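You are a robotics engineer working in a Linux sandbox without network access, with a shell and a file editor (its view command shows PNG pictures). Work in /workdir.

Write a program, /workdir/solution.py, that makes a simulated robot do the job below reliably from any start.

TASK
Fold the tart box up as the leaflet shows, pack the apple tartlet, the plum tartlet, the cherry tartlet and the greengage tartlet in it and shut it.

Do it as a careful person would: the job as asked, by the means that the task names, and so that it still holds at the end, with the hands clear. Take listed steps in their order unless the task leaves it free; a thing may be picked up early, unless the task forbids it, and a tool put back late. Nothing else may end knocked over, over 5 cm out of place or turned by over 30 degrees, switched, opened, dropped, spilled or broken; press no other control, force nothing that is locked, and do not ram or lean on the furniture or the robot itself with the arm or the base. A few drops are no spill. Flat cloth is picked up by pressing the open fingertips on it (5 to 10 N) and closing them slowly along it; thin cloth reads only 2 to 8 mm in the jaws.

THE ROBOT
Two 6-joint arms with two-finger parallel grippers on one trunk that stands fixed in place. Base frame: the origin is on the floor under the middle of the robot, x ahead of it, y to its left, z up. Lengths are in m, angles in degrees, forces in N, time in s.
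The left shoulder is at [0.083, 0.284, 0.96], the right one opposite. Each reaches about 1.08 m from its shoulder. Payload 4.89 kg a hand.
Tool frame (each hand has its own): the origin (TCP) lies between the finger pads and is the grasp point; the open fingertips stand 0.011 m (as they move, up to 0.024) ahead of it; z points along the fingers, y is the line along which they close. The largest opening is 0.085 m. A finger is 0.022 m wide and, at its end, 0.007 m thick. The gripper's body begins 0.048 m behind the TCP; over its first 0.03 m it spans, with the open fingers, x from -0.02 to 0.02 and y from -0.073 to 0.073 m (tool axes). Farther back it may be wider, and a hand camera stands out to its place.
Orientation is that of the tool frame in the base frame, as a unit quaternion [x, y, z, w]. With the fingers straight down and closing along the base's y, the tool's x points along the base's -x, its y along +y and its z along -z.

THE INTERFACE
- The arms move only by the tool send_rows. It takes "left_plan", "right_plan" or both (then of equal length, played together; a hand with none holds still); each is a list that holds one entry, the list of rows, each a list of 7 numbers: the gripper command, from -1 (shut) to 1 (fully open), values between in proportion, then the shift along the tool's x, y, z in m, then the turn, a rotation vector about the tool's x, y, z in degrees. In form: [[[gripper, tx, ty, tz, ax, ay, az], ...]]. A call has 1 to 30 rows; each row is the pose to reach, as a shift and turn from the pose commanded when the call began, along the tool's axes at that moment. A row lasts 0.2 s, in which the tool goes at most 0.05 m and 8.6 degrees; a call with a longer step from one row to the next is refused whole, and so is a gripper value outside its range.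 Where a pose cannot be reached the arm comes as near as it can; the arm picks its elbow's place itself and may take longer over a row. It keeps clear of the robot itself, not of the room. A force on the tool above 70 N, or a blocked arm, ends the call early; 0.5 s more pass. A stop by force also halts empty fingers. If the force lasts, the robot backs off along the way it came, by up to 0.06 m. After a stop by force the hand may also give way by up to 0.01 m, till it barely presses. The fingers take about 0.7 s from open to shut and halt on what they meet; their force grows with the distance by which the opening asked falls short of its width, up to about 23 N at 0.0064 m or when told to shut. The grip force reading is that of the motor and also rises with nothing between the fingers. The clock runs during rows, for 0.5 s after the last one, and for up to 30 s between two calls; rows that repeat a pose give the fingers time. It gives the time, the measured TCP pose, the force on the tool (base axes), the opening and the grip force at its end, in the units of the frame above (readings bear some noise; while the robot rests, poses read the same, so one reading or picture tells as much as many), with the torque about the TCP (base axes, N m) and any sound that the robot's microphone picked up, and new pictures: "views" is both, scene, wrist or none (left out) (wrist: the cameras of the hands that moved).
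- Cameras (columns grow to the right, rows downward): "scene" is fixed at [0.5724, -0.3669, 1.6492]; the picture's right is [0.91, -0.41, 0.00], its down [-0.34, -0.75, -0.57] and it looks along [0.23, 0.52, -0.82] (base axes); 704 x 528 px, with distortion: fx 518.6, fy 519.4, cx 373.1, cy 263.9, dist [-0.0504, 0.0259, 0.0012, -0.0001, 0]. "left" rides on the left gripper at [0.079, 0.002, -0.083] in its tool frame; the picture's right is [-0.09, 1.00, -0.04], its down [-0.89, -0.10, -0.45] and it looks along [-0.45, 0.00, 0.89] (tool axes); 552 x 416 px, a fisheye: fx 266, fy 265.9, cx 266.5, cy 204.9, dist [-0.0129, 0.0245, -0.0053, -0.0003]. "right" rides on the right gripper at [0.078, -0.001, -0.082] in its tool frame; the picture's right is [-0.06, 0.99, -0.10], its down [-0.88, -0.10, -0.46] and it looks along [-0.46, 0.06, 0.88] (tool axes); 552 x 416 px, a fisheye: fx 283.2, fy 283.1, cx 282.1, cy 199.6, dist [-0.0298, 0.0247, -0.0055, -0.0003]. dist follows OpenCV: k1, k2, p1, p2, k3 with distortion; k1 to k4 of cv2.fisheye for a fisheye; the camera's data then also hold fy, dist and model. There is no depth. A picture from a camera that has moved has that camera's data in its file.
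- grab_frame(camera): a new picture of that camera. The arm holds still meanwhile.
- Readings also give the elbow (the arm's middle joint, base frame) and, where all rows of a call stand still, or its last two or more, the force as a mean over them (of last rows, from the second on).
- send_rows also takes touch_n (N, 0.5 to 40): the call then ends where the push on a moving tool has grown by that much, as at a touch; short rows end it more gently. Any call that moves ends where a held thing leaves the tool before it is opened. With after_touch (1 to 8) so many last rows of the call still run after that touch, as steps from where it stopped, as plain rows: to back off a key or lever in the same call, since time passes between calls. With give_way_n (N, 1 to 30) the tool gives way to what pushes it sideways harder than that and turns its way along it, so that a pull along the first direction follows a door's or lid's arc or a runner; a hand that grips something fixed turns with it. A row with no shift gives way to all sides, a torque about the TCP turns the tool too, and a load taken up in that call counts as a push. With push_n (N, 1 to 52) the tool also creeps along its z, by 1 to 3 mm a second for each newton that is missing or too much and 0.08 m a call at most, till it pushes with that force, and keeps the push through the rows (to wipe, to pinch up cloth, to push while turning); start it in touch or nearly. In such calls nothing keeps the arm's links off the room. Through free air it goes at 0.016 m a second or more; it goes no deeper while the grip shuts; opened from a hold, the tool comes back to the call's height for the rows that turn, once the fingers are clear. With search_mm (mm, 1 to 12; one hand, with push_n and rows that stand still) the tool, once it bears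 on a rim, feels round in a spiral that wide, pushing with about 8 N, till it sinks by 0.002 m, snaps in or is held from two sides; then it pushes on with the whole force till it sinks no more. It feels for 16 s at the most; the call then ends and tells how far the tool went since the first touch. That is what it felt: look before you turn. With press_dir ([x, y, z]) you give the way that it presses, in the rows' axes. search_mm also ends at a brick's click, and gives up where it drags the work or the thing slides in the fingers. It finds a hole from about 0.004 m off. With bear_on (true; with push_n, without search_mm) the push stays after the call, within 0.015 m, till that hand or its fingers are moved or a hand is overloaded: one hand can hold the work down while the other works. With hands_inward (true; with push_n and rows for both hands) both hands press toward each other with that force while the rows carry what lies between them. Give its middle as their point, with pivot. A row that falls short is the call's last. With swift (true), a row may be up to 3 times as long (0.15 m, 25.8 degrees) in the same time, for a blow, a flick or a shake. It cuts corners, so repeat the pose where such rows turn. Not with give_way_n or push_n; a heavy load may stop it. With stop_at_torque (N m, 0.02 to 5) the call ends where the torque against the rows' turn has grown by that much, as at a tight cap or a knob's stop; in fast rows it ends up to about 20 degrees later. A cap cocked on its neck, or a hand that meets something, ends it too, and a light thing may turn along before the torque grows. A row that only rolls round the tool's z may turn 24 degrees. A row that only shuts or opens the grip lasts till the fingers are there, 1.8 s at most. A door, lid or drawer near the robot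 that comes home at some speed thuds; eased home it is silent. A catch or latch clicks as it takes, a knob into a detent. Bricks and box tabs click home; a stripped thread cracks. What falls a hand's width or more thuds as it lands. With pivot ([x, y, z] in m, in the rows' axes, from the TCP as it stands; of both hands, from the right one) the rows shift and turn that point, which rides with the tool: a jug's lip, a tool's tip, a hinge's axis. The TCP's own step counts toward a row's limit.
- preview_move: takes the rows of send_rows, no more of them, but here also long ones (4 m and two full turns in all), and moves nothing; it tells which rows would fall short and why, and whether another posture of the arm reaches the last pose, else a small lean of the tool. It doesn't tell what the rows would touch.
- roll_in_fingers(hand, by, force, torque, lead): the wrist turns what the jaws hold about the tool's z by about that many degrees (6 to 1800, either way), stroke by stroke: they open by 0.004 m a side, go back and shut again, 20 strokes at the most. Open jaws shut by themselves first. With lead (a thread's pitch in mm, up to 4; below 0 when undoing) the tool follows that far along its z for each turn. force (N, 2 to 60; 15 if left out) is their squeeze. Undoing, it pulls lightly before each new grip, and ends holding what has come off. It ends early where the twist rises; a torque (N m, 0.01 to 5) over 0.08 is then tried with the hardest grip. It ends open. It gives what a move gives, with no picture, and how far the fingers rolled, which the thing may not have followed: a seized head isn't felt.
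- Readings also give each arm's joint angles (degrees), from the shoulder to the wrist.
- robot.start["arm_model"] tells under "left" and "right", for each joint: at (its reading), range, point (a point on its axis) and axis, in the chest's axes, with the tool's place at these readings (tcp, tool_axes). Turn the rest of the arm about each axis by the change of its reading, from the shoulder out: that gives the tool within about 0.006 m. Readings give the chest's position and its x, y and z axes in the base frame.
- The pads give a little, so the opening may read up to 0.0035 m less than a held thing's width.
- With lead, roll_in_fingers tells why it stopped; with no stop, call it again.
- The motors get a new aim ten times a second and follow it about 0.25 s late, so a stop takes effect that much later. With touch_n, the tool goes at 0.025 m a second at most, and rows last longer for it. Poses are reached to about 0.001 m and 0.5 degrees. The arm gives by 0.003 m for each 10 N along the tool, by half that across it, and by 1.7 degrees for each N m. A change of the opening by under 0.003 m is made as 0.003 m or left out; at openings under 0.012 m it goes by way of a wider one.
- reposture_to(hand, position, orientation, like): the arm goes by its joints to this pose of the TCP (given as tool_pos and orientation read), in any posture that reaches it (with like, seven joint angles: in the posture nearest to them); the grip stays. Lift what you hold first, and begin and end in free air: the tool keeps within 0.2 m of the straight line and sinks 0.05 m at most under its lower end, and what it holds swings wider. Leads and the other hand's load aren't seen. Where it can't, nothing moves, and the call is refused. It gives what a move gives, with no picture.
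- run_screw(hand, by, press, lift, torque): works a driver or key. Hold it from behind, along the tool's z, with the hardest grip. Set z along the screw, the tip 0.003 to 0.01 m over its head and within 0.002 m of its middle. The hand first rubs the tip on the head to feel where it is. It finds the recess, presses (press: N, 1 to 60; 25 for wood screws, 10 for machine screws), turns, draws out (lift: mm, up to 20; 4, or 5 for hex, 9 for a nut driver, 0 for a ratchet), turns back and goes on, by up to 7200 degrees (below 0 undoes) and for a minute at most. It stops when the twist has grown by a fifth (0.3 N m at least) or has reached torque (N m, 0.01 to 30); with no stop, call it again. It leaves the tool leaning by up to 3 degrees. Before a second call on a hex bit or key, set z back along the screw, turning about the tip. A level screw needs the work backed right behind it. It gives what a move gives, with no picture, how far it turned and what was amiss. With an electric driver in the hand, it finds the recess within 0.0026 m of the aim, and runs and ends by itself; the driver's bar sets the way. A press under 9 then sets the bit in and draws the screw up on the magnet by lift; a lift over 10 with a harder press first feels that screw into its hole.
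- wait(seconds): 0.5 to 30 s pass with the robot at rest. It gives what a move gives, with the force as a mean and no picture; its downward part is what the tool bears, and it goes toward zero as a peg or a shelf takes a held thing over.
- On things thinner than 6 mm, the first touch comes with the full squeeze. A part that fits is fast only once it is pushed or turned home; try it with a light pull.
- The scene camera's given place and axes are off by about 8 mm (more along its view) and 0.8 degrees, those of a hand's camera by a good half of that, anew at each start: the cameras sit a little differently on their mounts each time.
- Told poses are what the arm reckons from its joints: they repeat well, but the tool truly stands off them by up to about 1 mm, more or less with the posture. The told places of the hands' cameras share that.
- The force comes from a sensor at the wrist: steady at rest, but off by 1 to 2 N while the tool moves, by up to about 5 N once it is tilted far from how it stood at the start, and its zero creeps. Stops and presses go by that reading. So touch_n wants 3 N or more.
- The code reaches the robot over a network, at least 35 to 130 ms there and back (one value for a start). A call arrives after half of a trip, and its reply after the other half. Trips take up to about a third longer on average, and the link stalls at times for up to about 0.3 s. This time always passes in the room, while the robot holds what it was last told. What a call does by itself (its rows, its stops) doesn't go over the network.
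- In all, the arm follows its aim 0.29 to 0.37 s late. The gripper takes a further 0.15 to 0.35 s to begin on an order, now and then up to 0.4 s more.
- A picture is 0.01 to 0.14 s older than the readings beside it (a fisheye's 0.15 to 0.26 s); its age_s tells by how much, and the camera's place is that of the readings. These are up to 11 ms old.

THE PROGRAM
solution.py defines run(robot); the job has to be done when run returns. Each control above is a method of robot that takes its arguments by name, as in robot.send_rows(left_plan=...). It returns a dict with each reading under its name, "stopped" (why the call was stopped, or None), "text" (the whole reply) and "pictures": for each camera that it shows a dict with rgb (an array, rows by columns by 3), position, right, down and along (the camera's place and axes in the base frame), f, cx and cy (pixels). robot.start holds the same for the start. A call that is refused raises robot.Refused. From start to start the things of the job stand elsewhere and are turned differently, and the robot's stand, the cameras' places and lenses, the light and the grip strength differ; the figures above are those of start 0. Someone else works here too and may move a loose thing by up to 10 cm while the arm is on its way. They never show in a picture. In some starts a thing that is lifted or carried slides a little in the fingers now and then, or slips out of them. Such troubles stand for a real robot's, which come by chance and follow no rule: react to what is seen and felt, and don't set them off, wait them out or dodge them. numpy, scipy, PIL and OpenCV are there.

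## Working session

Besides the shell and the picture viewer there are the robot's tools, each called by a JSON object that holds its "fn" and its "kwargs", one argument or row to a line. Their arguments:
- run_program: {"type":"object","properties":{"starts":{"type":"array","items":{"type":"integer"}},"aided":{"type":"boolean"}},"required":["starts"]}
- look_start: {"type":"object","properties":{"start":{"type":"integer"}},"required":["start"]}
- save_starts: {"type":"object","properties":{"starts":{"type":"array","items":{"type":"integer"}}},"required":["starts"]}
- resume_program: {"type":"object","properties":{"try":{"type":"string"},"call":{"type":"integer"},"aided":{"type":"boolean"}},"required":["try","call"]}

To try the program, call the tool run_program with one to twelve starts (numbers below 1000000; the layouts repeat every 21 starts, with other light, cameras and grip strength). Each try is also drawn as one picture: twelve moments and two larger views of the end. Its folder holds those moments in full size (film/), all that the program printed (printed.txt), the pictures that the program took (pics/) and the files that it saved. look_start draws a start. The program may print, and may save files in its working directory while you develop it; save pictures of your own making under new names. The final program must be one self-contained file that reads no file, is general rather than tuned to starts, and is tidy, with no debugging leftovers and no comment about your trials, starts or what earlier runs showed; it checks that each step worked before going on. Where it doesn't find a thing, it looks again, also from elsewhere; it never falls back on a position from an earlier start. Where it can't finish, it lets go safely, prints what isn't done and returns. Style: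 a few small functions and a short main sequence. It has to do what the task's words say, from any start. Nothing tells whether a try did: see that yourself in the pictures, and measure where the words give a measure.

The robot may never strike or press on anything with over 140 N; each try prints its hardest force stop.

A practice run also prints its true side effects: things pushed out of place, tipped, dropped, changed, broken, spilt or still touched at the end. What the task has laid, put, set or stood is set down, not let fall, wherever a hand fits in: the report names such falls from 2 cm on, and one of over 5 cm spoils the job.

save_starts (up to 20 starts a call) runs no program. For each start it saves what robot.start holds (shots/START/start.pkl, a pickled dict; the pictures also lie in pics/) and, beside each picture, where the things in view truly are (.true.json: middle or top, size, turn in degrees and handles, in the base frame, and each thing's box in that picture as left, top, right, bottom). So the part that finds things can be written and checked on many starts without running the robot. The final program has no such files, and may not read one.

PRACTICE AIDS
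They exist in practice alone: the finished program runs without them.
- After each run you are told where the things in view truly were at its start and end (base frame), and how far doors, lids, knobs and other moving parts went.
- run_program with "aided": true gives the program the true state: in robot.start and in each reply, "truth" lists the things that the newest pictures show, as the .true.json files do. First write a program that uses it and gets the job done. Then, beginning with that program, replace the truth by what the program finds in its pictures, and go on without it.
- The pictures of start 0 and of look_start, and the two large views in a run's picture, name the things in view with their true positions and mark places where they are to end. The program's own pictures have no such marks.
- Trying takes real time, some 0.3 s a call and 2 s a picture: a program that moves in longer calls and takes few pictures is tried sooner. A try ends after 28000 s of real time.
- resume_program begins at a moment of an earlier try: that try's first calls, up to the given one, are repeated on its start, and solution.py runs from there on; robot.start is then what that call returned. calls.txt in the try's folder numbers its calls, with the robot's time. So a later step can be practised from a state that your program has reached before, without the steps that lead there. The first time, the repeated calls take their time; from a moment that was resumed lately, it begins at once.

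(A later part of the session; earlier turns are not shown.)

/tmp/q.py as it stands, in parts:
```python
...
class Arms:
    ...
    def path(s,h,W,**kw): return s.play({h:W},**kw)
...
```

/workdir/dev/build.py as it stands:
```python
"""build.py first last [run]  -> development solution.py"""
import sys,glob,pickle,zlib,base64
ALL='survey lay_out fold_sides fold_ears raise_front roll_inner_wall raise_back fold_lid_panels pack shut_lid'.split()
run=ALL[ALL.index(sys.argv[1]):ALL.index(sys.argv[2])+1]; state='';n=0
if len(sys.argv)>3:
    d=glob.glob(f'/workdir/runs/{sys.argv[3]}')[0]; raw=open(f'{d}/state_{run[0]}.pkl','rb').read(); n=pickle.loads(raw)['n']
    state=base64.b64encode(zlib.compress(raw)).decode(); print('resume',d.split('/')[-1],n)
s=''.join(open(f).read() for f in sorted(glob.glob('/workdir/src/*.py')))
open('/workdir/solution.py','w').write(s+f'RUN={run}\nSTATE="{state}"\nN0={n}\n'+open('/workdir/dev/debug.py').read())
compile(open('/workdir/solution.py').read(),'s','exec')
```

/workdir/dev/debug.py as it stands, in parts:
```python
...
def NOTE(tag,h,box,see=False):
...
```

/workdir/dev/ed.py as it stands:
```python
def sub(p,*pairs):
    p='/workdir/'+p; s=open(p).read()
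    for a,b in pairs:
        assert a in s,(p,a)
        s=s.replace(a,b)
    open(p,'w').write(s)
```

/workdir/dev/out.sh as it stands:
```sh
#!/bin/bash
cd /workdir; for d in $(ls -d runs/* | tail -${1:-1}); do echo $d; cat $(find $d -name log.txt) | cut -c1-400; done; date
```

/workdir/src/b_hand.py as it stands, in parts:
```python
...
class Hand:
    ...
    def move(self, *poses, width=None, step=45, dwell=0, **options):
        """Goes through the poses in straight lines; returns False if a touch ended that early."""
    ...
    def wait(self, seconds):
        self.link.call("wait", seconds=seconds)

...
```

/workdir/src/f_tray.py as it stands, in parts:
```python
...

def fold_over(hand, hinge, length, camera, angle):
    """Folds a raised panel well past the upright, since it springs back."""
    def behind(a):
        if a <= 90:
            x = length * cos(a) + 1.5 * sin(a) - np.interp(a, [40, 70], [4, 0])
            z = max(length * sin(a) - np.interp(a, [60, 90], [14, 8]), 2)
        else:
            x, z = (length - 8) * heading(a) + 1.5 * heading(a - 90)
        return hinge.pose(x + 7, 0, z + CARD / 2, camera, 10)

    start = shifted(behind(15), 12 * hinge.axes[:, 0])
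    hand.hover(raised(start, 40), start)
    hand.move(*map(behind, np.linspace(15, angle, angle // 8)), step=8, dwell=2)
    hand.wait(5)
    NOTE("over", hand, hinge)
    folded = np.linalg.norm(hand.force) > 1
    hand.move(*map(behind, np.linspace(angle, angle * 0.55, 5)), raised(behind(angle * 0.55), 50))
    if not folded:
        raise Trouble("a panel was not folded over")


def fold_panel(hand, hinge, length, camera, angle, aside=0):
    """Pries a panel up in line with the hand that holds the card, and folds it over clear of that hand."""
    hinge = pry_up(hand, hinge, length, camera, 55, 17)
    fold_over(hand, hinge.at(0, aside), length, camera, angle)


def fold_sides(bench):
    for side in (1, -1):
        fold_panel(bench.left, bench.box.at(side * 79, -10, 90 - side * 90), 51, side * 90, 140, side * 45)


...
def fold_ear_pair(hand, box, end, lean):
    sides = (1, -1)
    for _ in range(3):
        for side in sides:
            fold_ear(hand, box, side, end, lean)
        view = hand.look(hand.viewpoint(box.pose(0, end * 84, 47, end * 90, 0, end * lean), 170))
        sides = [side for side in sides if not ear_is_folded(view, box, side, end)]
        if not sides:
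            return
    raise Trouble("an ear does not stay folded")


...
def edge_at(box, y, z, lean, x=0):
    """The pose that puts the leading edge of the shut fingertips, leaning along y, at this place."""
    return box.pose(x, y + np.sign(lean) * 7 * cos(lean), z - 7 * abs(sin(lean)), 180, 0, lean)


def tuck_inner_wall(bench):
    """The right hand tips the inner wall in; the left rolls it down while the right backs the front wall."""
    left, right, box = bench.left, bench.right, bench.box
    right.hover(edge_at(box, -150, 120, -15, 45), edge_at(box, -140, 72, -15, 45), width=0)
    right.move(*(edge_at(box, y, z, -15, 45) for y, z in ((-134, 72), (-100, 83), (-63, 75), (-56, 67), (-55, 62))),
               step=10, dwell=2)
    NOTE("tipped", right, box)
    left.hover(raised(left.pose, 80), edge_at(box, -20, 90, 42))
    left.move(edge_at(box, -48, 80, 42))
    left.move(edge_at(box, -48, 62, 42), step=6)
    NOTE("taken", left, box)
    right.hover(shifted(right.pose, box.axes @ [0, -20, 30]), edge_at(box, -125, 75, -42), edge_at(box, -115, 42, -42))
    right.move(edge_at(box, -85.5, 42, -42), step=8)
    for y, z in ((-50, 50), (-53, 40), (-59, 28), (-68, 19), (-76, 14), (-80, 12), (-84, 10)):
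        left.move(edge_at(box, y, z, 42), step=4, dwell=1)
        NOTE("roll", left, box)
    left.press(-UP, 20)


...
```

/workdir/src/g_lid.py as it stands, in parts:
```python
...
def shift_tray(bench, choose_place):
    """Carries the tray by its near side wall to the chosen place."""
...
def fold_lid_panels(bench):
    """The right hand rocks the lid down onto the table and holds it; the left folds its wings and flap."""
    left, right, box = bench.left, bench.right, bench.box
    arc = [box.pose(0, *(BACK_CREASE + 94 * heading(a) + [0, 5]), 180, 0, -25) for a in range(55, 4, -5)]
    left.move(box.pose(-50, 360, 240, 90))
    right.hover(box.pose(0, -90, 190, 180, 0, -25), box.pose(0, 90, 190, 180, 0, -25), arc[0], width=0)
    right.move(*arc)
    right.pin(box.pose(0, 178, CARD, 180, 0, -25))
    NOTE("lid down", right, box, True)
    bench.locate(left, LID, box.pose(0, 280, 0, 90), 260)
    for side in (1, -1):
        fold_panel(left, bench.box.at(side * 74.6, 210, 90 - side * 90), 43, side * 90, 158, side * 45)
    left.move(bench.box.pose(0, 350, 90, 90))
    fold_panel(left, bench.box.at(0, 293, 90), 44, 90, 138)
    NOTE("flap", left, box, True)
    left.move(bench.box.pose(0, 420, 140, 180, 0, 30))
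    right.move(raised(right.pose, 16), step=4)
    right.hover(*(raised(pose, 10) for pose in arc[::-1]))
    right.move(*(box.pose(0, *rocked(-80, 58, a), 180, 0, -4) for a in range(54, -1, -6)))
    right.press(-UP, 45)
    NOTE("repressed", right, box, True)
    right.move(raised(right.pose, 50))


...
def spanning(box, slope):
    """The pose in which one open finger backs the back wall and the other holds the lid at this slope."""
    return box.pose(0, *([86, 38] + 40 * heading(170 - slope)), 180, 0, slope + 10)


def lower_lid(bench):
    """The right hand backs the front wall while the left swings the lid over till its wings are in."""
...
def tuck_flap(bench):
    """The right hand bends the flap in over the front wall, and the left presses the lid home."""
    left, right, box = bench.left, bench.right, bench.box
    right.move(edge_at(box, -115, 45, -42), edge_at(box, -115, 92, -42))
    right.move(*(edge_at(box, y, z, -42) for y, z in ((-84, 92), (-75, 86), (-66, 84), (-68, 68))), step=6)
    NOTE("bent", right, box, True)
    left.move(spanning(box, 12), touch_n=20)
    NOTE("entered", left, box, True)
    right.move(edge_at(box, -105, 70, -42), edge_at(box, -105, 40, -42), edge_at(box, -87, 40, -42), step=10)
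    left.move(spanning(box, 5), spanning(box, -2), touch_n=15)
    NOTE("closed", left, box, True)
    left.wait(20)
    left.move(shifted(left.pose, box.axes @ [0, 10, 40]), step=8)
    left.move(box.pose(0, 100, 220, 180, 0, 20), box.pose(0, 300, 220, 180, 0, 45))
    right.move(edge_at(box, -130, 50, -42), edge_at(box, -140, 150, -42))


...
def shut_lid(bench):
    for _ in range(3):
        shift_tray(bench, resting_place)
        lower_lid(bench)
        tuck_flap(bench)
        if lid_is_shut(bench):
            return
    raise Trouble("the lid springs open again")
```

View /workdir/pics/a.png

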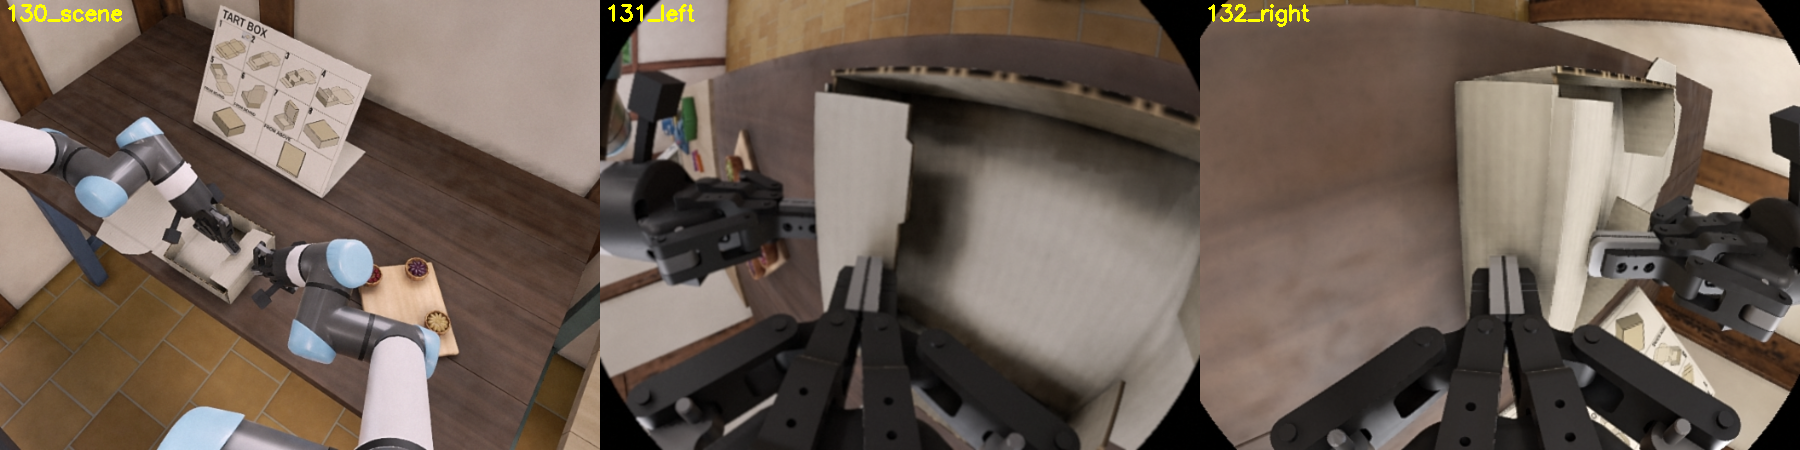

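```bash
cd /workdir && cat > /tmp/e.py <<'E'
import sys; sys.path.insert(0,'/workdir/dev')
from ed import sub
sub('src/f_tray.py', ('51, side * 90, 140, side * 45','51, side * 90, 153, side * 45'))
sub('src/g_lid.py', ('44, 90, 138)','44, 90, 122)'),
 ('spanning(box, 5), spanning(box, -2), touch_n=15','spanning(box, 5), spanning(box, -4), touch_n=15'),
 ('''    for _ in range(3):
        shift_tray(bench, resting_place)
        lower_lid(bench)''','''    shift_tray(bench, resting_place)
    for _ in range(3):
        lower_lid(bench)'''))
E
python /tmp/e.py && python dev/build.py fold_lid_panels shut_lid 052_start2 && sed -i "s/^RUN=.*/RUN=['fold_lid_panels','shut_lid']/; s/left.wait(20)/left.wait(1)/" solution.py
```

```text
resume 052_start2 161
```

{"fn": "resume_program", "kwargs": {
  "try": "052_start2",
  "call": 161,
  "aided": true
}}

```text
start 2: the program ran to its end; ended at 556 s after 77 calls; force stops 0; side effects: none; picture: runs/053_start2/film.png
truly, at the start (base frame, m): tart box middle [0.796, 0.131, 0.747], turned 15.0 degrees; apple tartlet middle [0.872, -0.261, 0.769], turned 123.0 degrees; tart box inside top [0.796, 0.133, 0.748], turned 15.0 degrees; plum tartlet middle [0.818, -0.388, 0.769], turned 68.0 degrees; cherry tartlet middle [0.898, -0.338, 0.769], turned -4.0 degrees; greengage tartlet middle [0.785, -0.304, 0.769], turned 113.0 degrees; tart box left side middle [0.696, 0.103, 0.747], turned to -0.0 degrees (shut 90.0, open 0.0); tart box left back ear middle [0.667, 0.208, 0.747], turned to 0.0 degrees (shut 90.0, open 0.0); tart box left front ear middle [0.725, -0.003, 0.747], turned to -0.0 degrees (shut 90.0, open 0.0); tart box left lid wing middle [0.648, 0.315, 0.747], turned to 0.0 degrees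 (shut 90.0, open 0.0); tart box back wall middle [0.767, 0.237, 0.747], turned to -0.0 degrees (shut 90.0, open 0.0); tart box front wall middle [0.826, 0.025, 0.747], turned to -0.0 degrees (shut 90.0, open 0.0); tart box wall top middle [0.833, -0.003, 0.747], turned to -0.0 degrees (shut 90.0, open 0.0); tart box lid middle [0.739, 0.337, 0.747], turned to 0.0 degrees (shut 90.0, open 0.0); pastry board middle [0.859, -0.312, 0.752], turned -66.0 degrees; tart box inner wall middle [0.841, -0.03, 0.747], turned to 0.0 degrees (shut 90.0, open 0.0)
truly, at the end (base frame, m): tart box middle [0.759, 0.056, 0.747], turned -3.0 degrees; apple tartlet middle [0.872, -0.261, 0.769], turned 123.0 degrees; tart box inside top [0.759, 0.057, 0.748], turned -3.0 degrees; plum tartlet middle [0.818, -0.388, 0.769], turned 68.0 degrees; cherry tartlet middle [0.898, -0.338, 0.769], turned -4.0 degrees; greengage tartlet middle [0.785, -0.304, 0.769], turned 113.0 degrees; tart box lid middle [0.759, 0.063, 0.794], turned to 94.7 degrees (shut 90.0, open 0.0); tart box wall top middle [0.754, -0.025, 0.798], turned to 93.4 degrees (shut 90.0, open 0.0); tart box inner wall middle [0.754, -0.021, 0.772], turned to 85.7 degrees (shut 90.0, open 0.0); tart box lid flap middle [0.754, -0.017, 0.77], turned to 85.0 degrees (shut 90.0, open 0.0); tart box right lid wing middle [0.834, 0.056, 0.775], turned to 88.5 degrees (shut 90.0, open 0.0); tart box front wall middle [0.754, -0.028, 0.772], turned to 89.5 degrees (shut 90.0, open 0.0); tart box right side middle [0.838, 0.051, 0.772], turned to 89.8 degrees (shut 90.0, open 0.0); tart box left front ear middle [0.704, -0.022, 0.772], turned to 89.6 degrees (shut 90.0, open 0.0); tart box left lid wing middle [0.684, 0.065,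 0.775], turned to 89.1 degrees (shut 90.0, open 0.0); tart box left side middle [0.68, 0.06, 0.772], turned to 89.8 degrees (shut 90.0, open 0.0)
truly, parts that move: tart box left side turns from 90 (shut) to 0 (open) degrees: -0 at the start, -0 to 133.9 on the way, 89.8 at the end; tart box left back ear turns from 90 (shut) to 0 (open) degrees: 0 at the start, 0 to 145.8 on the way, 89.5 at the end; tart box left front ear turns from 90 (shut) to 0 (open) degrees: -0 at the start, -0.1 to 143.4 on the way, 89.6 at the end; tart box left lid wing turns from 90 (shut) to 0 (open) degrees: 0 at the start, 0 to 152.1 on the way, 89.1 at the end; tart box back wall turns from 90 (shut) to 0 (open) degrees: -0 at the start, -0.1 to 90.5 on the way, 87.7 at the end; tart box front wall turns from 90 (shut) to 0 (open) degrees: -0 at the start, -0 to 92.5 on the way, 89.5 at the end; tart box wall top turns from 90 (shut) to 0 (open) degrees: -0 at the start, -0 to 94 on the way, 93.4 at the end; tart box lid turns from 90 (shut) to 0 (open) degrees: 0 at the start, -0.7 to 94.7 on the way, 94.7 at the end
```

```bash
cd /workdir && dev/out.sh | sed -n '/done fold_lid/,$p' | cut -c1-200; python dev/build.py fold_sides roll_inner_wall 052_start17
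```

```text
#215 501s == done fold_lid_panels true [-2.7 -3.   0.2] 0.1 tilt 0 FW=90 IW=86 LBE=84 LFE=90 LS=90 LF=68 RBE=84 RFE=90 RS=90 WT=94
#216 505s locate [758.   56.8 745.3] -3.4 moved [-2.5 -4.9] 0.0 share 0.91 true [-0.1  1.8  0.2] 0.0 tilt 0 BW=29 FW=90 IW=86 LBE=84 LLW=89 LS=90 LF=68 RBE=84 RLW=88 RS=90 WT=94
#221 531s swung l cmd [  0.    1.2 109.1] meas [  0.6   1.2 108.4] F [ 0.5 -0.2  0.7] w 0.0 true [ 0.1 -1.8  0.2] -0.1 tilt 0 BW=90 FW=90 IW=86 LBE=90 LLW=89 LS=90 L=56 LF=68 RBE=90 RLW=88 RS=90 WT=94
#224 536s spanned l cmd [ 0.  52.5 59.8] meas [ 0.6 52.6 59.2] F [0.2 0.7 0.7] w 80.0 true [ 0.1 -1.8  0.2] -0.1 tilt 0 BW=90 FW=90 IW=86 LBE=90 LLW=89 L=66 LF=68 RBE=90 RLW=88 RS=90 WT=93
#227 540s bent r cmd [  0.  -73.2  63.3] meas [ -0.1 -73.4  63.7] F [-0.  -1.6  0.6] w 0.0 true [-0.1  1.9  0.2] -0.1 tilt 0 BW=90 FW=90 IW=86 LBE=90 LLW=89 L=72 LF=102 RBE=90 RLW=88 WT=93
#229 542s entered l cmd [ 0.  48.9 53. ] meas [ 1.  50.1 54.4] F [-0.1  2.4  3.2] w 80.8 true [0.9 2.3 0.2] -0.1 tilt 0 BW=90 FW=90 IW=86 LBE=90 LLW=89 LS=90 L=77 LF=100 RBE=90 RLW=88 RS=90 WT=93
#232 546s closed l cmd [ 0.  46.2 42.2] meas [ 0.8 46.  45. ] F [ 1.5 -0.9  5.3] w 80.8 true [ 1.1 -1.9  0.2] 0.0 tilt 0 BW=88 FW=90 IW=86 LBE=90 LLW=89 LS=90 L=94 LF=86 RBE=90 RLW=88 RS=90 WT=93
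#237 556s shut share 1.0 1.0
#238 556s == done shut_lid true [ 0.7 -1.   0.2] 0.1 tilt 0 FW=90 IW=86 LFE=90 LLW=89 LS=90 L=95 LF=85 RLW=88 RS=90 WT=93
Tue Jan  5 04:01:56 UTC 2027
resume 052_start17 25
```

{"fn": "resume_program", "kwargs": {
  "try": "052_start17",
  "call": 25,
  "aided": true
}}

```text
start 17: the program ran to its end; ended at 302 s after 101 calls; force stops 0; side effects: none; picture: runs/054_start17/film.png
truly, at the start (base frame, m): tart box middle [0.697, 0.223, 0.737], turned -8.0 degrees; apple tartlet middle [0.815, -0.226, 0.759], turned 31.0 degrees; tart box inside top [0.698, 0.225, 0.738], turned -8.0 degrees; plum tartlet middle [0.898, -0.132, 0.759], turned 92.0 degrees; cherry tartlet middle [0.825, -0.062, 0.759], turned 115.0 degrees; greengage tartlet middle [0.745, -0.176, 0.759], turned 64.0 degrees; tart box left side middle [0.594, 0.238, 0.737], turned to -0.0 degrees (shut 90.0, open 0.0); tart box back wall middle [0.713, 0.332, 0.737], turned to -0.0 degrees (shut 90.0, open 0.0); tart box left back ear middle [0.609, 0.346, 0.737], turned to 0.0 degrees (shut 90.0, open 0.0); tart box front wall middle [0.682, 0.115, 0.737], turned to -0.0 degrees (shut 90.0, open 0.0); tart box right side middle [0.801, 0.209, 0.737], turned to -0.0 degrees (shut 90.0, open 0.0); tart box left front ear middle [0.578, 0.129, 0.737], turned to -0.0 degrees (shut 90.0, open 0.0); tart box wall top middle [0.678, 0.086, 0.737], turned to -0.0 degrees (shut 90.0, open 0.0); tart box right back ear middle [0.816, 0.317, 0.737], turned to 0.0 degrees (shut 90.0, open 0.0); tart box inner wall middle [0.674, 0.058, 0.737], turned to 0.0 degrees (shut 90.0, open 0.0); tart box right front ear middle [0.785, 0.1, 0.737],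 turned to -0.0 degrees (shut 90.0, open 0.0)
truly, at the end (base frame, m): tart box middle [0.677, 0.214, 0.737], turned 3.0 degrees; apple tartlet middle [0.815, -0.226, 0.759], turned 31.0 degrees; tart box inside top [0.677, 0.215, 0.738], turned 3.0 degrees; plum tartlet middle [0.898, -0.132, 0.759], turned 92.0 degrees; cherry tartlet middle [0.825, -0.062, 0.759], turned 115.0 degrees; greengage tartlet middle [0.745, -0.176, 0.759], turned 64.0 degrees; tart box wall top middle [0.682, 0.133, 0.788], turned to 85.0 degrees (shut 90.0, open 0.0); tart box left front ear middle [0.632, 0.13, 0.763], turned to 89.6 degrees (shut 90.0, open 0.0); tart box inner wall middle [0.681, 0.137, 0.763], turned to 94.2 degrees (shut 90.0, open 0.0); tart box front wall middle [0.682, 0.129, 0.763], turned to 89.5 degrees (shut 90.0, open 0.0); tart box left side middle [0.598, 0.21, 0.763], turned to 89.1 degrees (shut 90.0, open 0.0); tart box right side middle [0.757, 0.218, 0.763], turned to 89.1 degrees (shut 90.0, open 0.0); tart box left back ear middle [0.622, 0.293, 0.763], turned to 86.9 degrees (shut 90.0, open 0.0); tart box right back ear middle [0.724, 0.299, 0.763], turned to 85.2 degrees (shut 90.0, open 0.0); tart box back wall middle [0.672, 0.323, 0.737], turned to -0.0 degrees (shut 90.0, open 0.0); tart box lid middle [0.666, 0.428, 0.737], turned to 0.0 degrees (shut 90.0, open 0.0)
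truly, parts that move: tart box left side turns from 90 (shut) to 0 (open) degrees: -0 at the start, -0 to 144.9 on the way, 89.1 at the end; tart box back wall turns from 90 (shut) to 0 (open) degrees: -0 at the start, -0 to 3 on the way, -0 at the end; tart box left back ear turns from 90 (shut) to 0 (open) degrees: 0 at the start, -24.2 to 148.8 on the way, 86.9 at the end; tart box front wall turns from 90 (shut) to 0 (open) degrees: -0 at the start, -0 to 93.3 on the way, 89.5 at the end; tart box right side turns from 90 (shut) to 0 (open) degrees: -0 at the start, -0 to 142.7 on the way, 89.1 at the end; tart box left front ear turns from 90 (shut) to 0 (open) degrees: -0 at the start, -24.3 to 146.6 on the way, 89.6 at the end; tart box wall top turns from 90 (shut) to 0 (open) degrees: -0 at the start, -0.4 to 86.5 on the way, 85 at the end; tart box right back ear turns from 90 (shut) to 0 (open) degrees: 0 at the start, -18 to 146.2 on the way, 85.2 at the end
```

```bash
cd /workdir && dev/out.sh | grep -v -E " down | edge | lifted " | cut -c1-190
```

```text
runs/054_start17
#34 95s over l cmd [-30.6  -0.   22.4] meas [-29.   -0.3  26.4] F [ 3.2 -0.7  8.6] w 0.0 
#46 126s over l cmd [-30.6  -0.   22.4] meas [-30.1  -0.2  25.2] F [ 5.2 -1.   7.1] w 0.0 
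#48 129s == done fold_sides true [-0.3 -1.1 -0.4] 0.1 tilt 0 LBE=-10 LFE=-10 LS=84 RBE=-5 RFE=-5 RS=83
#49 131s locate [676.6 222.1 735.9] 3.1 moved [-0.2 -1.2] -0.0 share 1.0 true [-0.1  0.1 -0.4] 0.2 tilt 0 LFE=-10 LS=84 RBE=-5 RFE=-5 RS=83
#58 162s ear dip 1 0.28466678
#58 162s ear dip -1 0.32666808
#61 168s locate [676.4 222.3 735.9] 3.1 moved [-0.2  0.1] 0.0 share 1.0 true [ 0.  -0.1 -0.4] 0.2 tilt 0 LBE=87 LFE=-10 LS=80 RBE=85 RFE=-5
#74 209s ear dip 1 0.35695353
#74 209s ear dip -1 0.44114336
#75 209s == done fold_ears true [ 0.2  0.  -0.4] 0.1 tilt 0 LBE=87 LFE=86 LS=81 RBE=85 RFE=84 RS=80
#76 213s locate [678.  222.  735.9] 3.1 moved [ 1.6 -0.3] 0.0 share 1.0 true [-1.3  0.4 -0.4] 0.1 tilt 0 LBE=87 LFE=86 LS=81 RBE=85 RFE=84 RS=80
#85 232s gripped r cmd [  -0. -142.   22.] meas [   0.8 -139.3   21.6] F [3.2 6.1 0.2] w 2.7 
#86 239s drawn r cmd [  0.  -79.2  73.8] meas [  0.5 -80.3  73.4] F [ 0.8 -2.9 -8.7] w 2.7 
#89 242s drawn r cmd [  0.  -79.2  59.4] meas [  0.8 -80.3  64.9] F [-1.6 -4.7  3.9] w 2.7 
#90 242s pin l cmd [-0.7 42.6  6.4] meas [-0.1 43.3  6.5] F [ 0.9 -1.1 43.2] w 0.0 true [-0.9  1.2 -0.4] 0.2 tilt 0 FW=93 IW=-3 LBE=87 LFE=106 LS=80 RBE=85 RFE=104 RS=79
#93 245s == done raise_front true [-0.9  1.2 -0.4] 0.2 tilt 0 FW=51 IW=13 LBE=87 LFE=86 LS=80 RBE=85 RFE=84 RS=79 WT=4
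#95 251s tipped r cmd [ 45.  -61.8  60.2] meas [ 45.5 -61.8  63.8] F [-1. -2.  7.] w 0.0 
#98 258s taken l cmd [  0.  -42.8  57.3] meas [ -0.3 -43.3  61. ] F [-1.7 -2.1 10.5] w 0.0 
#101 264s roll l cmd [  0.  -44.8  45.3] meas [  0.4 -45.   53.9] F [-4.8 -0.2 22. ] w 0.0 
#102 266s roll l cmd [ -0.  -47.8  35.3] meas [  0.6 -46.6  48.6] F [-6.2  1.9 33.2] w 0.0 
#103 268s roll l cmd [ -0.  -53.8  23.3] meas [  1.2 -50.3  29. ] F [ 0.5  7.7 15.1] w 0.0 
#104 269s roll l cmd [  0.  -62.8  14.3] meas [  1.6 -58.3  18.8] F [ 0.5 11.5 12.3] w 0.0 
#105 271s roll l cmd [  0.  -70.8   9.3] meas [  0.7 -68.1  10.1] F [1.2 5.2 2.4] w 0.0 
#106 272s roll l cmd [  0.  -74.8   7.3] meas [  0.3 -72.4   7.5] F [0.6 5.7 3.1] w 0.0 
#107 274s roll l cmd [  0.  -78.8   5.3] meas [  0.5 -75.2   6.5] F [-0.7 10.1  4.9] w 0.0 
#111 280s pinned l cmd [  0.  -76.3  -1.1] meas [  0.8 -73.    5.6] F [-1.8  6.8 18.5] w 0.0 
#115 285s latch r cmd [-48.  -82.   46.2] meas [-47.8 -81.7  56.1] F [-3.7 -4.2 19.1] w 0.0 
#118 289s latch r cmd [-48.  -82.   34.5] meas [-47.3 -81.1  54.4] F [-9.3 -7.5 39.6] w 0.0 
#120 292s    > ['heard: click, click']
#121 293s latch r cmd [-48.  -82.   24.9] meas [-47.6 -80.6  53.6] F [-10.3  -8.7  54.9] w 0.0 
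#126 302s == done roll_inner_wall true [-1.2 -5.4 -0.4] -0.1 tilt 0 FW=90 IW=94 LBE=87 LFE=90 LS=89 RBE=85 RFE=90 RS=89 WT=85
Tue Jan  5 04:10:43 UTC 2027
```

```bash
cd /workdir && cat > /tmp/e.py <<'E'
import sys; sys.path.insert(0,'/workdir/dev')
from ed import sub
sub('src/f_tray.py', ('51, side * 90, 153, side * 45','51, side * 90, 150, side * 45'),
('''    right.move(*(edge_at(box, y, z, -15, 45) for y, z in ((-134, 72), (-100, 83), (-63, 75), (-56, 67), (-55, 62))),
               step=10, dwell=2)
    NOTE("tipped", right, box)
''','''    right.move(*(edge_at(box, y, z, -15, 45) for y, z in ((-134, 72), (-100, 83), (-66, 75), (-59, 68))), step=10)
    NOTE("tipped", right, box, "right")
    right.move(edge_at(box, -66, 63, -15, 45), step=3)  # past the upright, the front wall levers the ears in
    NOTE("tipped", right, box, "right")
'''),
('''    left.move(edge_at(box, -48, 80, 42))
    left.move(edge_at(box, -48, 62, 42), step=6)
    NOTE("taken", left, box)
''','''    left.move(edge_at(box, -55, 80, 42))
    left.move(edge_at(box, -55, 62, 42), step=6)
    NOTE("taken", left, box, "right")
'''),
('''    right.move(edge_at(box, -85.5, 42, -42), step=8)
    for y, z in ((-50, 50), (-53, 40), (-59, 28), (-68, 19), (-76, 14), (-80, 12), (-84, 10)):
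        left.move(edge_at(box, y, z, 42), step=4, dwell=1)
        NOTE("roll", left, box)
''','''    right.move(edge_at(box, -85.5, 42, -42), step=8)
    NOTE("backed", right, box, "right")
    for y, z in ((-55, 50), (-57, 40), (-61, 28), (-68, 19), (-76, 14), (-80, 12), (-84, 10)):
        left.move(edge_at(box, y, z, 42), step=4, dwell=1)
        NOTE("roll", left, box, "right")
'''))
E
python /tmp/e.py && python dev/build.py roll_inner_wall roll_inner_wall 052_start3
```

```text
resume 052_start3 145
```

{"fn": "resume_program", "kwargs": {
  "try": "052_start3",
  "call": 145,
  "aided": true
}}

```text
start 3: the program ran to its end; ended at 500 s after 94 calls; force stops 0; side effects: tart box front is still touched; picture: runs/055_start3/film.png
truly, at the start (base frame, m): tart box middle [0.806, -0.045, 0.743], turned 47.0 degrees; apple tartlet middle [0.753, -0.342, 0.765], turned -92.0 degrees; tart box inside top [0.805, -0.044, 0.745], turned 47.0 degrees; plum tartlet middle [0.718, -0.234, 0.765], turned 122.0 degrees; cherry tartlet middle [0.643, -0.266, 0.765], turned -14.0 degrees; greengage tartlet middle [0.664, -0.351, 0.765], turned 101.0 degrees; tart box left lid wing middle [0.583, 0.036, 0.743], turned to 0.0 degrees (shut 90.0, open 0.0); tart box left back ear middle [0.655, -0.046, 0.743], turned to 0.0 degrees (shut 90.0, open 0.0); tart box lid middle [0.65, 0.102, 0.743], turned to -0.0 degrees (shut 90.0, open 0.0); tart box lid flap middle [0.578, 0.171, 0.743], turned to -0.0 degrees (shut 90.0, open 0.0); pastry board middle [0.705, -0.286, 0.748], turned -166.0 degrees; tart box back wall middle [0.726, 0.031, 0.743], turned to -0.0 degrees (shut 90.0, open 0.0); tart box left side middle [0.734, -0.121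, 0.743], turned to -0.0 degrees (shut 90.0, open 0.0); tart box right lid wing middle [0.712, 0.173, 0.743], turned to 0.0 degrees (shut 90.0, open 0.0); tart box right back ear middle [0.798, 0.106, 0.743], turned to 0.0 degrees (shut 90.0, open 0.0); tart box right side middle [0.878, 0.031, 0.743], turned to -0.0 degrees (shut 90.0, open 0.0)
truly, at the end (base frame, m): tart box middle [0.683, 0.153, 0.743], turned 7.0 degrees; apple tartlet middle [0.753, -0.342, 0.765], turned -92.0 degrees; tart box inside top [0.683, 0.155, 0.745], turned 7.0 degrees; plum tartlet middle [0.718, -0.234, 0.765], turned 122.0 degrees; cherry tartlet middle [0.643, -0.266, 0.765], turned -14.0 degrees; greengage tartlet middle [0.664, -0.351, 0.765], turned 101.0 degrees; tart box front wall middle [0.697, 0.044, 0.743], turned to 0.1 degrees (shut 90.0, open 0.0); tart box wall top middle [0.7, 0.015, 0.743], turned to 3.0 degrees (shut 90.0, open 0.0); tart box inner wall middle [0.704, -0.012, 0.749], turned to 10.8 degrees (shut 90.0, open 0.0); tart box right front ear middle [0.751, 0.076, 0.776], turned to 83.3 degrees (shut 90.0, open 0.0); tart box left front ear middle [0.635, 0.061, 0.777], turned to 82.0 degrees (shut 90.0, open 0.0); tart box right side middle [0.769, 0.163, 0.768], turned to 73.5 degrees (shut 90.0, open 0.0); tart box left side middle [0.597, 0.142, 0.768], turned to 71.6 degrees (shut 90.0, open 0.0); tart box right back ear middle [0.732, 0.243, 0.776], turned to 85.1 degrees (shut 90.0, open 0.0); tart box left back ear middle [0.613, 0.229, 0.777], turned to 83.3 degrees (shut 90.0, open 0.0); tart box back wall middle [0.67, 0.262, 0.743], turned to -0.3 degrees (shut 90.0, open 0.0)
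truly, parts that move: tart box left lid wing turns from 90 (shut) to 0 (open) degrees: 0 at the start, 0 to 0 on the way, -0 at the end; tart box left back ear turns from 90 (shut) to 0 (open) degrees: 0 at the start, 0 to 143.1 on the way, 83.3 at the end; tart box lid turns from 90 (shut) to 0 (open) degrees: -0 at the start, -0.8 to -0 on the way, -0 at the end; tart box lid flap turns from 90 (shut) to 0 (open) degrees: -0 at the start, -0 to -0 on the way, 0 at the end; tart box back wall turns from 90 (shut) to 0 (open) degrees: -0 at the start, -0.3 to 3.9 on the way, -0.3 at the end; tart box left side turns from 90 (shut) to 0 (open) degrees: -0 at the start, -0.1 to 128.1 on the way, 71.6 at the end; tart box right lid wing turns from 90 (shut) to 0 (open) degrees: 0 at the start, 0 to 0.1 on the way, 0 at the end; tart box right back ear turns from 90 (shut) to 0 (open) degrees: 0 at the start, -0.2 to 146 on the way, 85.1 at the end
```

```bash
cd /workdir && dev/out.sh | sed -E 's/ [LR]BE=[0-9]+//g' | cut -c1-200
```

```text
runs/055_start3
#148 372s tipped r cmd [ 45.  -65.8  66.2] meas [ 45.1 -66.6  68.2] F [ 0.5 -3.7  4.6] w 0.0 true [0.7 0.9 0.1] -0.2 tilt 0 FW=96 IW=40 LFE=108 LS=72 RFE=113 RS=75 WT=13
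#150 374s tipped r cmd [ 45.  -72.8  61.2] meas [ 45.7 -73.   64.9] F [ 0.3 -1.9  5.4] w 0.0 true [0.7 1.1 0.1] -0.2 tilt 0 FW=96 IW=36 LFE=108 LS=72 RFE=113 RS=74 WT=12
#154 381s taken l cmd [ -0.  -49.8  57.3] meas [  0.3 -49.5  57.1] F [-0.2  0.9  1.5] w 0.0 true [-6.  78.8  0.1] 1.2 tilt 0 FW=44 IW=19 LFE=82 LS=72 RFE=83 RS=74 WT=3
#157 386s backed r cmd [ -0.  -90.7  37.3] meas [ -0.4 -90.9  37.5] F [ 0.3 -0.4 -0.3] w 0.0 true [-6.1 77.6  0.1] 1.4 tilt 0 FW=44 IW=17 LFE=82 LS=72 RFE=83 RS=74 WT=3
#159 388s roll l cmd [ -0.  -49.8  45.3] meas [  0.2 -49.9  45.3] F [ 0.1 -0.3  0.6] w 0.0 true [-6.2 77.4  0.1] 1.4 tilt 0 FW=41 IW=17 LFE=82 LS=72 RFE=83 RS=74 WT=3
#161 389s roll l cmd [  0.  -51.8  35.3] meas [ -0.2 -51.8  35.6] F [0.4 0.6 0.3] w 0.0 true [-6.4 72.4  0.1] 1.2 tilt 0 FW=38 IW=17 LFE=82 LS=72 RFE=83 RS=74 WT=3
#163 391s roll l cmd [  0.  -55.8  23.3] meas [ -0.1 -55.5  24. ] F [-0.1  1.   3.5] w 0.0 true [-6.4 72.4  0.1] 1.2 tilt 0 FW=24 IW=21 LFE=82 LS=72 RFE=83 RS=74 WT=5
#165 393s roll l cmd [  0.  -62.8  14.3] meas [  0.5 -62.3  16.3] F [-0.1  2.4  5.9] w 0.0 true [-5.6 68.6  0.1] 1.0 tilt 0 FW=14 IW=40 LFE=82 LS=72 RFE=83 RS=74 WT=12
#167 394s roll l cmd [  0.  -70.8   9.3] meas [  1.1 -69.5  11.8] F [0.9 2.9 6.3] w 0.0 true [-5.1 66.7  0.1] 1.0 tilt 0 FW=7 IW=50 LFE=82 LS=72 RFE=83 RS=74 WT=15
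#169 396s roll l cmd [  0.  -74.8   7.3] meas [  0.9 -73.5   9.8] F [1.  4.4 5.1] w 0.0 true [-4.3 64.6  0.1] 0.5 tilt 0 FW=5 IW=56 LFE=82 LS=72 RFE=83 RS=74 WT=16
#171 397s roll l cmd [  0.  -78.8   5.3] meas [  0.8 -78.1   7.4] F [0.6 3.7 5.3] w 0.0 true [-2.9 59.4  0.1] -0.0 tilt 0 FW=2 IW=66 LFE=82 LS=72 RFE=83 RS=74 WT=16
#175 405s pinned l cmd [  0.  -73.3  -2.4] meas [  1.3 -73.    6. ] F [-2.9  3.1 20.6] w 0.0 
#183 416s latch r cmd [-48. -82.  23.] meas [-47.9 -81.4  23.2] F [-0.4  0.9 -0.1] w 0.0 
#190 426s latch r cmd [-48. -82. -12.] meas [-47.5 -81.2   3.9] F [-8.6 -2.9 34.3] w 0.0 
#193 430s latch r cmd [-48.  -82.  -22.4] meas [-47.4 -81.1   3.7] F [-15.4  -5.3  55.7] w 0.0 
#196 438s pinned l cmd [ -0.  -74.7  -2.4] meas [  1.8 -73.    6.1] F [-1.8  5.7 20.4] w 0.0 
#204 449s latch r cmd [-48. -82.  23.] meas [-48.3 -80.7  22.6] F [0.5 0.7 0.4] w 0.0 
#211 458s latch r cmd [-48. -82. -12.] meas [-47.2 -80.4   4.1] F [-8.5 -3.  33.6] w 0.0 
#213 461s latch r cmd [-48.  -82.  -21.7] meas [-47.  -80.3   3.9] F [-12.8  -4.8  54.2] w 0.0 
#216 469s pinned l cmd [ -0.  -74.7  -2.4] meas [  2.1 -73.    6.1] F [-0.9  6.5 20.2] w 0.0 
#224 480s latch r cmd [-48. -82.  23.] meas [-48.4 -80.1  23. ] F [0.2 0.4 0.3] w 0.0 
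#231 489s latch r cmd [-48. -82. -12.] meas [-46.9 -79.9   3.9] F [-8.7 -2.8 34. ] w 0.0 
#233 492s latch r cmd [-48.  -82.  -21.8] meas [-46.9 -80.    3.7] F [-12.9  -4.6  54.8] w 0.0 
#236 500s FAILED roll_inner_wall Trouble('the tabs do not click home') 
#237 500s true [-1.6 61.9  0.1] 0.0 tilt 0 IW=11 LFE=82 LS=72 RFE=83 RS=74 WT=3
#238 500s true [-1.6 61.9  0.1] 0.0 tilt 0 IW=11 LFE=82 LS=72 RFE=83 RS=74 WT=3
#239 500s true [-1.6 61.9  0.1] 0.0 tilt 0 IW=11 LFE=82 LS=72 RFE=83 RS=74 WT=3
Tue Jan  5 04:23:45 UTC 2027
```

```bash
cd /workdir && cat > /tmp/e.py <<'E'
import sys; sys.path.insert(0,'/workdir/dev')
from ed import sub
sub('src/f_tray.py',
('''    right.move(*(edge_at(box, y, z, -15, 45) for y, z in ((-134, 72), (-100, 83), (-66, 75), (-59, 68))), step=10)
    NOTE("tipped", right, box, "right")
    right.move(edge_at(box, -66, 63, -15, 45), step=3)  # past the upright, the front wall levers the ears in
    NOTE("tipped", right, box, "right")
''','''    right.move(*(edge_at(box, y, z, -15, 45) for y, z in ((-134, 72), (-100, 83), (-63, 75), (-56, 67), (-55, 62))),
               step=10, dwell=2)
    NOTE("tipped", right, box, "right")
'''),
('''    left.move(edge_at(box, -55, 80, 42))
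    left.move(edge_at(box, -55, 62, 42), step=6)
''','''    left.move(edge_at(box, -48, 84, 42))
    left.move(edge_at(box, -48, 71, 42), step=6)
'''),
('''    right.move(edge_at(box, -85.5, 42, -42), step=8)
''','''    right.move(edge_at(box, -87, 42, -42), step=8)
'''),
('((-55, 50), (-57, 40), (-61, 28),','((-52, 70), (-56, 69), (-56, 60), (-57, 50), (-58, 40), (-61, 28),'))
E
python /tmp/e.py && python dev/build.py roll_inner_wall roll_inner_wall 052_start3
```

```text
resume 052_start3 145
```

{"fn": "resume_program", "kwargs": {
  "try": "052_start3",
  "call": 145,
  "aided": true
}}

```text
start 3: the program ran to its end; ended at 395 s after 24 calls; force stops 1, the hardest at 77 N; side effects: tart box front is still touched; tart box inner is still touched; picture: runs/056_start3/film.png
truly, at the start (base frame, m): tart box middle [0.806, -0.045, 0.743], turned 47.0 degrees; apple tartlet middle [0.753, -0.342, 0.765], turned -92.0 degrees; tart box inside top [0.805, -0.044, 0.745], turned 47.0 degrees; plum tartlet middle [0.718, -0.234, 0.765], turned 122.0 degrees; cherry tartlet middle [0.643, -0.266, 0.765], turned -14.0 degrees; greengage tartlet middle [0.664, -0.351, 0.765], turned 101.0 degrees; tart box left lid wing middle [0.583, 0.036, 0.743], turned to 0.0 degrees (shut 90.0, open 0.0); tart box left back ear middle [0.655, -0.046, 0.743], turned to 0.0 degrees (shut 90.0, open 0.0); tart box lid middle [0.65, 0.102, 0.743], turned to -0.0 degrees (shut 90.0, open 0.0); tart box lid flap middle [0.578, 0.171, 0.743], turned to -0.0 degrees (shut 90.0, open 0.0); pastry board middle [0.705, -0.286, 0.748], turned -166.0 degrees; tart box back wall middle [0.726, 0.031, 0.743], turned to -0.0 degrees (shut 90.0, open 0.0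); tart box left side middle [0.734, -0.121, 0.743], turned to -0.0 degrees (shut 90.0, open 0.0); tart box right lid wing middle [0.712, 0.173, 0.743], turned to 0.0 degrees (shut 90.0, open 0.0); tart box right back ear middle [0.798, 0.106, 0.743], turned to 0.0 degrees (shut 90.0, open 0.0); tart box right side middle [0.878, 0.031, 0.743], turned to -0.0 degrees (shut 90.0, open 0.0)
truly, at the end (base frame, m): tart box middle [0.693, 0.095, 0.743], turned 9.0 degrees; apple tartlet middle [0.753, -0.342, 0.765], turned -92.0 degrees; tart box inside top [0.693, 0.097, 0.745], turned 9.0 degrees; plum tartlet middle [0.718, -0.234, 0.765], turned 122.0 degrees; cherry tartlet middle [0.643, -0.266, 0.765], turned -14.0 degrees; greengage tartlet middle [0.664, -0.351, 0.765], turned 101.0 degrees; tart box wall top middle [0.705, 0.016, 0.797], turned to 17.4 degrees (shut 90.0, open 0.0); tart box inner wall middle [0.701, 0.042, 0.797], turned to 76.8 degrees (shut 90.0, open 0.0); tart box front wall middle [0.706, 0.013, 0.769], turned to 93.1 degrees (shut 90.0, open 0.0); tart box left front ear middle [0.647, 0.02, 0.772], turned to 117.9 degrees (shut 90.0, open 0.0); tart box right front ear middle [0.76, 0.037, 0.772], turned to 117.8 degrees (shut 90.0, open 0.0); tart box right side middle [0.775, 0.107, 0.769], turned to 81.7 degrees (shut 90.0, open 0.0); tart box left side middle [0.611, 0.083, 0.769], turned to 81.7 degrees (shut 90.0, open 0.0); tart box right back ear middle [0.735, 0.185, 0.773], turned to 85.3 degrees (shut 90.0, open 0.0); tart box left back ear middle [0.627, 0.17, 0.773], turned to 83.4 degrees (shut 90.0, open 0.0); tart box back wall middle [0.677, 0.203, 0.743], turned to 0.0 degrees (shut 90.0, open 0.0)
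truly, parts that move: tart box left lid wing turns from 90 (shut) to 0 (open) degrees: 0 at the start, 0 to 0 on the way, -0 at the end; tart box left back ear turns from 90 (shut) to 0 (open) degrees: 0 at the start, 0 to 83.5 on the way, 83.4 at the end; tart box lid turns from 90 (shut) to 0 (open) degrees: -0 at the start, -0 to -0 on the way, -0 at the end; tart box lid flap turns from 90 (shut) to 0 (open) degrees: -0 at the start, -0 to -0 on the way, 0 at the end; tart box back wall turns from 90 (shut) to 0 (open) degrees: -0 at the start, -0 to -0 on the way, 0 at the end; tart box left side turns from 90 (shut) to 0 (open) degrees: -0 at the start, -0 to 81.7 on the way, 81.7 at the end; tart box right lid wing turns from 90 (shut) to 0 (open) degrees: 0 at the start, 0 to 0 on the way, 0 at the end; tart box right back ear turns from 90 (shut) to 0 (open) degrees: 0 at the start, 0 to 85.4 on the way, 85.3 at the end
```

```bash
cd /workdir && dev/out.sh | sed -E 's/ [LR]BE=[0-9]+//g; s/w 0.0 //; s/tilt 0 //' | cut -c1-200 | head -24
```

```text
runs/056_start3
#148 373s tipped r cmd [ 45.  -61.8  60.2] meas [ 45.4 -62.3  65.1] F [-1.9 -3.3 10.5] true [0.7 1.3 0.1] -0.1 FW=96 IW=49 LFE=111 LS=73 RFE=118 RS=74 WT=17
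#152 380s taken l cmd [  0.  -42.8  66.3] meas [ -0.2 -41.7  71.6] F [-2.6  2.5 14.2] true [-1.1 -0.4  0.1] 1.5 FW=97 IW=57 LFE=114 LS=74 RFE=120 RS=74 WT=16
#155 385s backed r cmd [  0.  -92.2  37.3] meas [ -0.5 -92.2  38.1] F [-0.4 -0.2  0.2] true [-0.3 -1.   0.1] 1.6 FW=96 IW=62 LFE=115 LS=75 RFE=117 RS=75 WT=16
#157 387s roll l cmd [  0.  -46.8  65.3] meas [  0.8 -45.5  67.5] F [-0.1  1.9  7.1] true [ 0.3 -3.8  0.1] 1.7 FW=95 IW=63 LFE=115 LS=75 RFE=117 RS=75 WT=16
#159 388s roll l cmd [  0.  -50.8  64.3] meas [  1.1 -49.3  67.2] F [-0.3  2.9  6.2] true [ 0.1 -7.   0.1] 1.6 FW=95 IW=64 LFE=115 LS=75 RFE=116 RS=75 WT=16
#161 390s roll l cmd [  0.  -50.8  55.3] meas [  0.8 -49.6  60.3] F [-0.6  1.4 12.5] true [ 0.1 -6.6  0.1] 1.5 FW=94 IW=73 LFE=118 LS=79 RFE=118 RS=79 WT=16
#163 391s roll l cmd [  0.  -51.8  45.3] meas [  0.9 -49.8  59.3] F [-6.4  5.7 33. ] true [ 0.1 -6.6  0.1] 1.5 FW=94 IW=75 LFE=118 LS=80 RFE=118 RS=80 WT=16
#165 393s roll l cmd [ -0.  -52.8  35.3] meas [  0.7 -50.4  58. ] F [-12.2   8.6  53.1] true [ 0.2 -6.6  0.1] 1.5 FW=94 IW=76 LFE=118 LS=81 RFE=118 RS=81 WT=17
#166 395s    > ['stops so far: 1, the hardest at 77 N', 'stopped in row 5 (left hand): the force on the tool passed its limit at 77 N (the readings are from after the stop); the commanded pose is now 
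#166 395s FAILED roll_inner_wall Trouble('the left hand was stopped in row 5 (left hand): the force on the tool passed its limit at 77 N (the readings are from after the stop); the commanded pose is n
#167 395s true [ 1.1 -6.7  0.1] 1.5 FW=93 IW=77 LFE=118 LS=82 RFE=118 RS=82 WT=17
#168 395s true [ 1.1 -6.8  0.1] 1.6 FW=93 IW=77 LFE=118 LS=82 RFE=118 RS=82 WT=17
#169 395s true [ 1.1 -6.8  0.1] 1.6 FW=93 IW=77 LFE=118 LS=82 RFE=118 RS=82 WT=17
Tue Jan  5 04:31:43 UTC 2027
```

```bash
cd /workdir && cat > /tmp/e.py <<'E'
import sys; sys.path.insert(0,'/workdir/dev')
from ed import sub
sub('src/f_tray.py',
('''    left.move(edge_at(box, -48, 84, 42))
    left.move(edge_at(box, -48, 71, 42), step=6)
''','''    left.move(edge_at(box, -48, 82, 42))
    left.move(edge_at(box, -48, 62, 42), step=6)
'''),
('''    right.move(edge_at(box, -87, 42, -42), step=8)
''','''    right.move(edge_at(box, -85.5, 42, -42), step=8)
'''),
('((-52, 70), (-56, 69), (-56, 60), (-57, 50), (-58, 40), (-61, 28),','((-50, 50), (-53, 40), (-59, 28),'),
('def fold_over(hand, hinge, length, camera, angle):','def fold_over(hand, hinge, length, camera, angle, seconds):'),
('''    """Folds a raised panel well past the upright, since it springs back."""''','''    """Folds a raised panel well past the upright and holds it there, since it springs back."""'''),
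('''    hand.wait(5)
    NOTE("over"''','''    hand.wait(seconds)
    NOTE("over"'''),
('def fold_panel(hand, hinge, length, camera, angle, aside=0):','def fold_panel(hand, hinge, length, camera, angle, aside=0, seconds=5):'),
('length, camera, angle)\n','length, camera, angle, seconds)\n'),
('51, side * 90, 150, side * 45','51, side * 90, 146, side * 45, 30'))
E
grep -q "seconds=5" src/f_tray.py || python /tmp/e.py; python dev/build.py fold_sides roll_inner_wall 052_start3; sed -n '/done lay_out/,/done fold_sides/p' runs/052_start3/log.txt | cut -c1-150
```

```text
resume 052_start3 40
#40 126s == done lay_out true [-1.   0.7  0.1] -0.3 tilt 0 
#42 131s down l cmd [63.   0.  -2.5] meas [63.6 -0.2  0.2] F [0.7 0.1 4.4] w 0.0 
#46 137s edge l cmd [45.9  0.  -2.5] meas [52.7  0.5  0.2] F [16.3  0.4  2. ] w 0.0 
#47 141s lifted l cmd [26.9 -0.  34.8] meas [27.2 -0.4 34.1] F [-0.1  1.2 -0.9] w 0.0 
#50 146s down l cmd [67.   0.  -3.5] meas [67.6  0.2 -0. ] F [-1.8 -0.1  8.5] w 0.0 
#54 151s edge l cmd [44.4  0.  -3.5] meas [51.8  0.6  0. ] F [17.9 -0.4  3.7] w 0.0 
#55 156s lifted l cmd [25.6  0.  34.2] meas [26.1  0.2 33.8] F [-0.1  0.9 -0.8] w 0.0 
#58 160s down l cmd [71.   0.  -4.5] meas [71.5 -0.5  0.3] F [-0.6  1.1  9.2] w 0.0 
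#64 169s edge l cmd [42.8  0.  -4.5] meas [50.2 -0.1  0.3] F [20.8 -1.   4.2] w 0.0 
#65 173s lifted l cmd [24.1 -0.  34.3] meas [29.8  0.3 39.3] F [12.3  0.8  8.6] w 0.0 
#69 186s over l cmd [-25.   -0.   30.3] meas [-24.9   0.1  31.2] F [3.1 0.4 2.5] w 0.0 
#72 193s down l cmd [63.   0.  -2.5] meas [62.7  0.  -2.6] F [-0.   0.5  1.1] w 0.0 
#75 197s edge l cmd [51.  -0.  -0.5] meas [56.5 -0.8 -0.5] F [15.3 -1.3  1.4] w 0.0 
#76 201s lifted l cmd [31.4 -0.  35.8] meas [31.1  0.2 35.6] F [1.  0.8 0.4] w 0.0 
#79 206s down l cmd [67.   0.  -3.5] meas [66.7  0.7 -2.8] F [-0.6 -0.4  0.1] w 0.0 
#83 212s edge l cmd [49.8  0.  -0.5] meas [54.9  0.2 -0.4] F [17.4 -0.7  2.2] w 0.0 
#84 216s lifted l cmd [30.   0.  36.2] meas [29.6  0.2 36. ] F [ 0.3  0.8 -0.3] w 0.0 
#87 220s down l cmd [71.   0.  -4.5] meas [71.   0.1 -4.4] F [-0.3  0.   0.3] w 0.0 
#91 226s edge l cmd [52.5  0.  -0.5] meas [60.3 -0.3 -1.7] F [21.4 -3.4  2.3] w 0.0 
#92 230s lifted l cmd [33.9 -0.  34. ] meas [36.6 -0.3 35.4] F [ 7.6 -0.7  3.5] w 0.0 
#96 243s over l cmd [-25.    0.   30.3] meas [-25.5   0.2  31.9] F [3.2 0.6 2.1] w 0.0 
#98 246s == done fold_sides true [ 1.8 -0.2  0.1] -0.6 tilt 0 LS=74 RS=78
```

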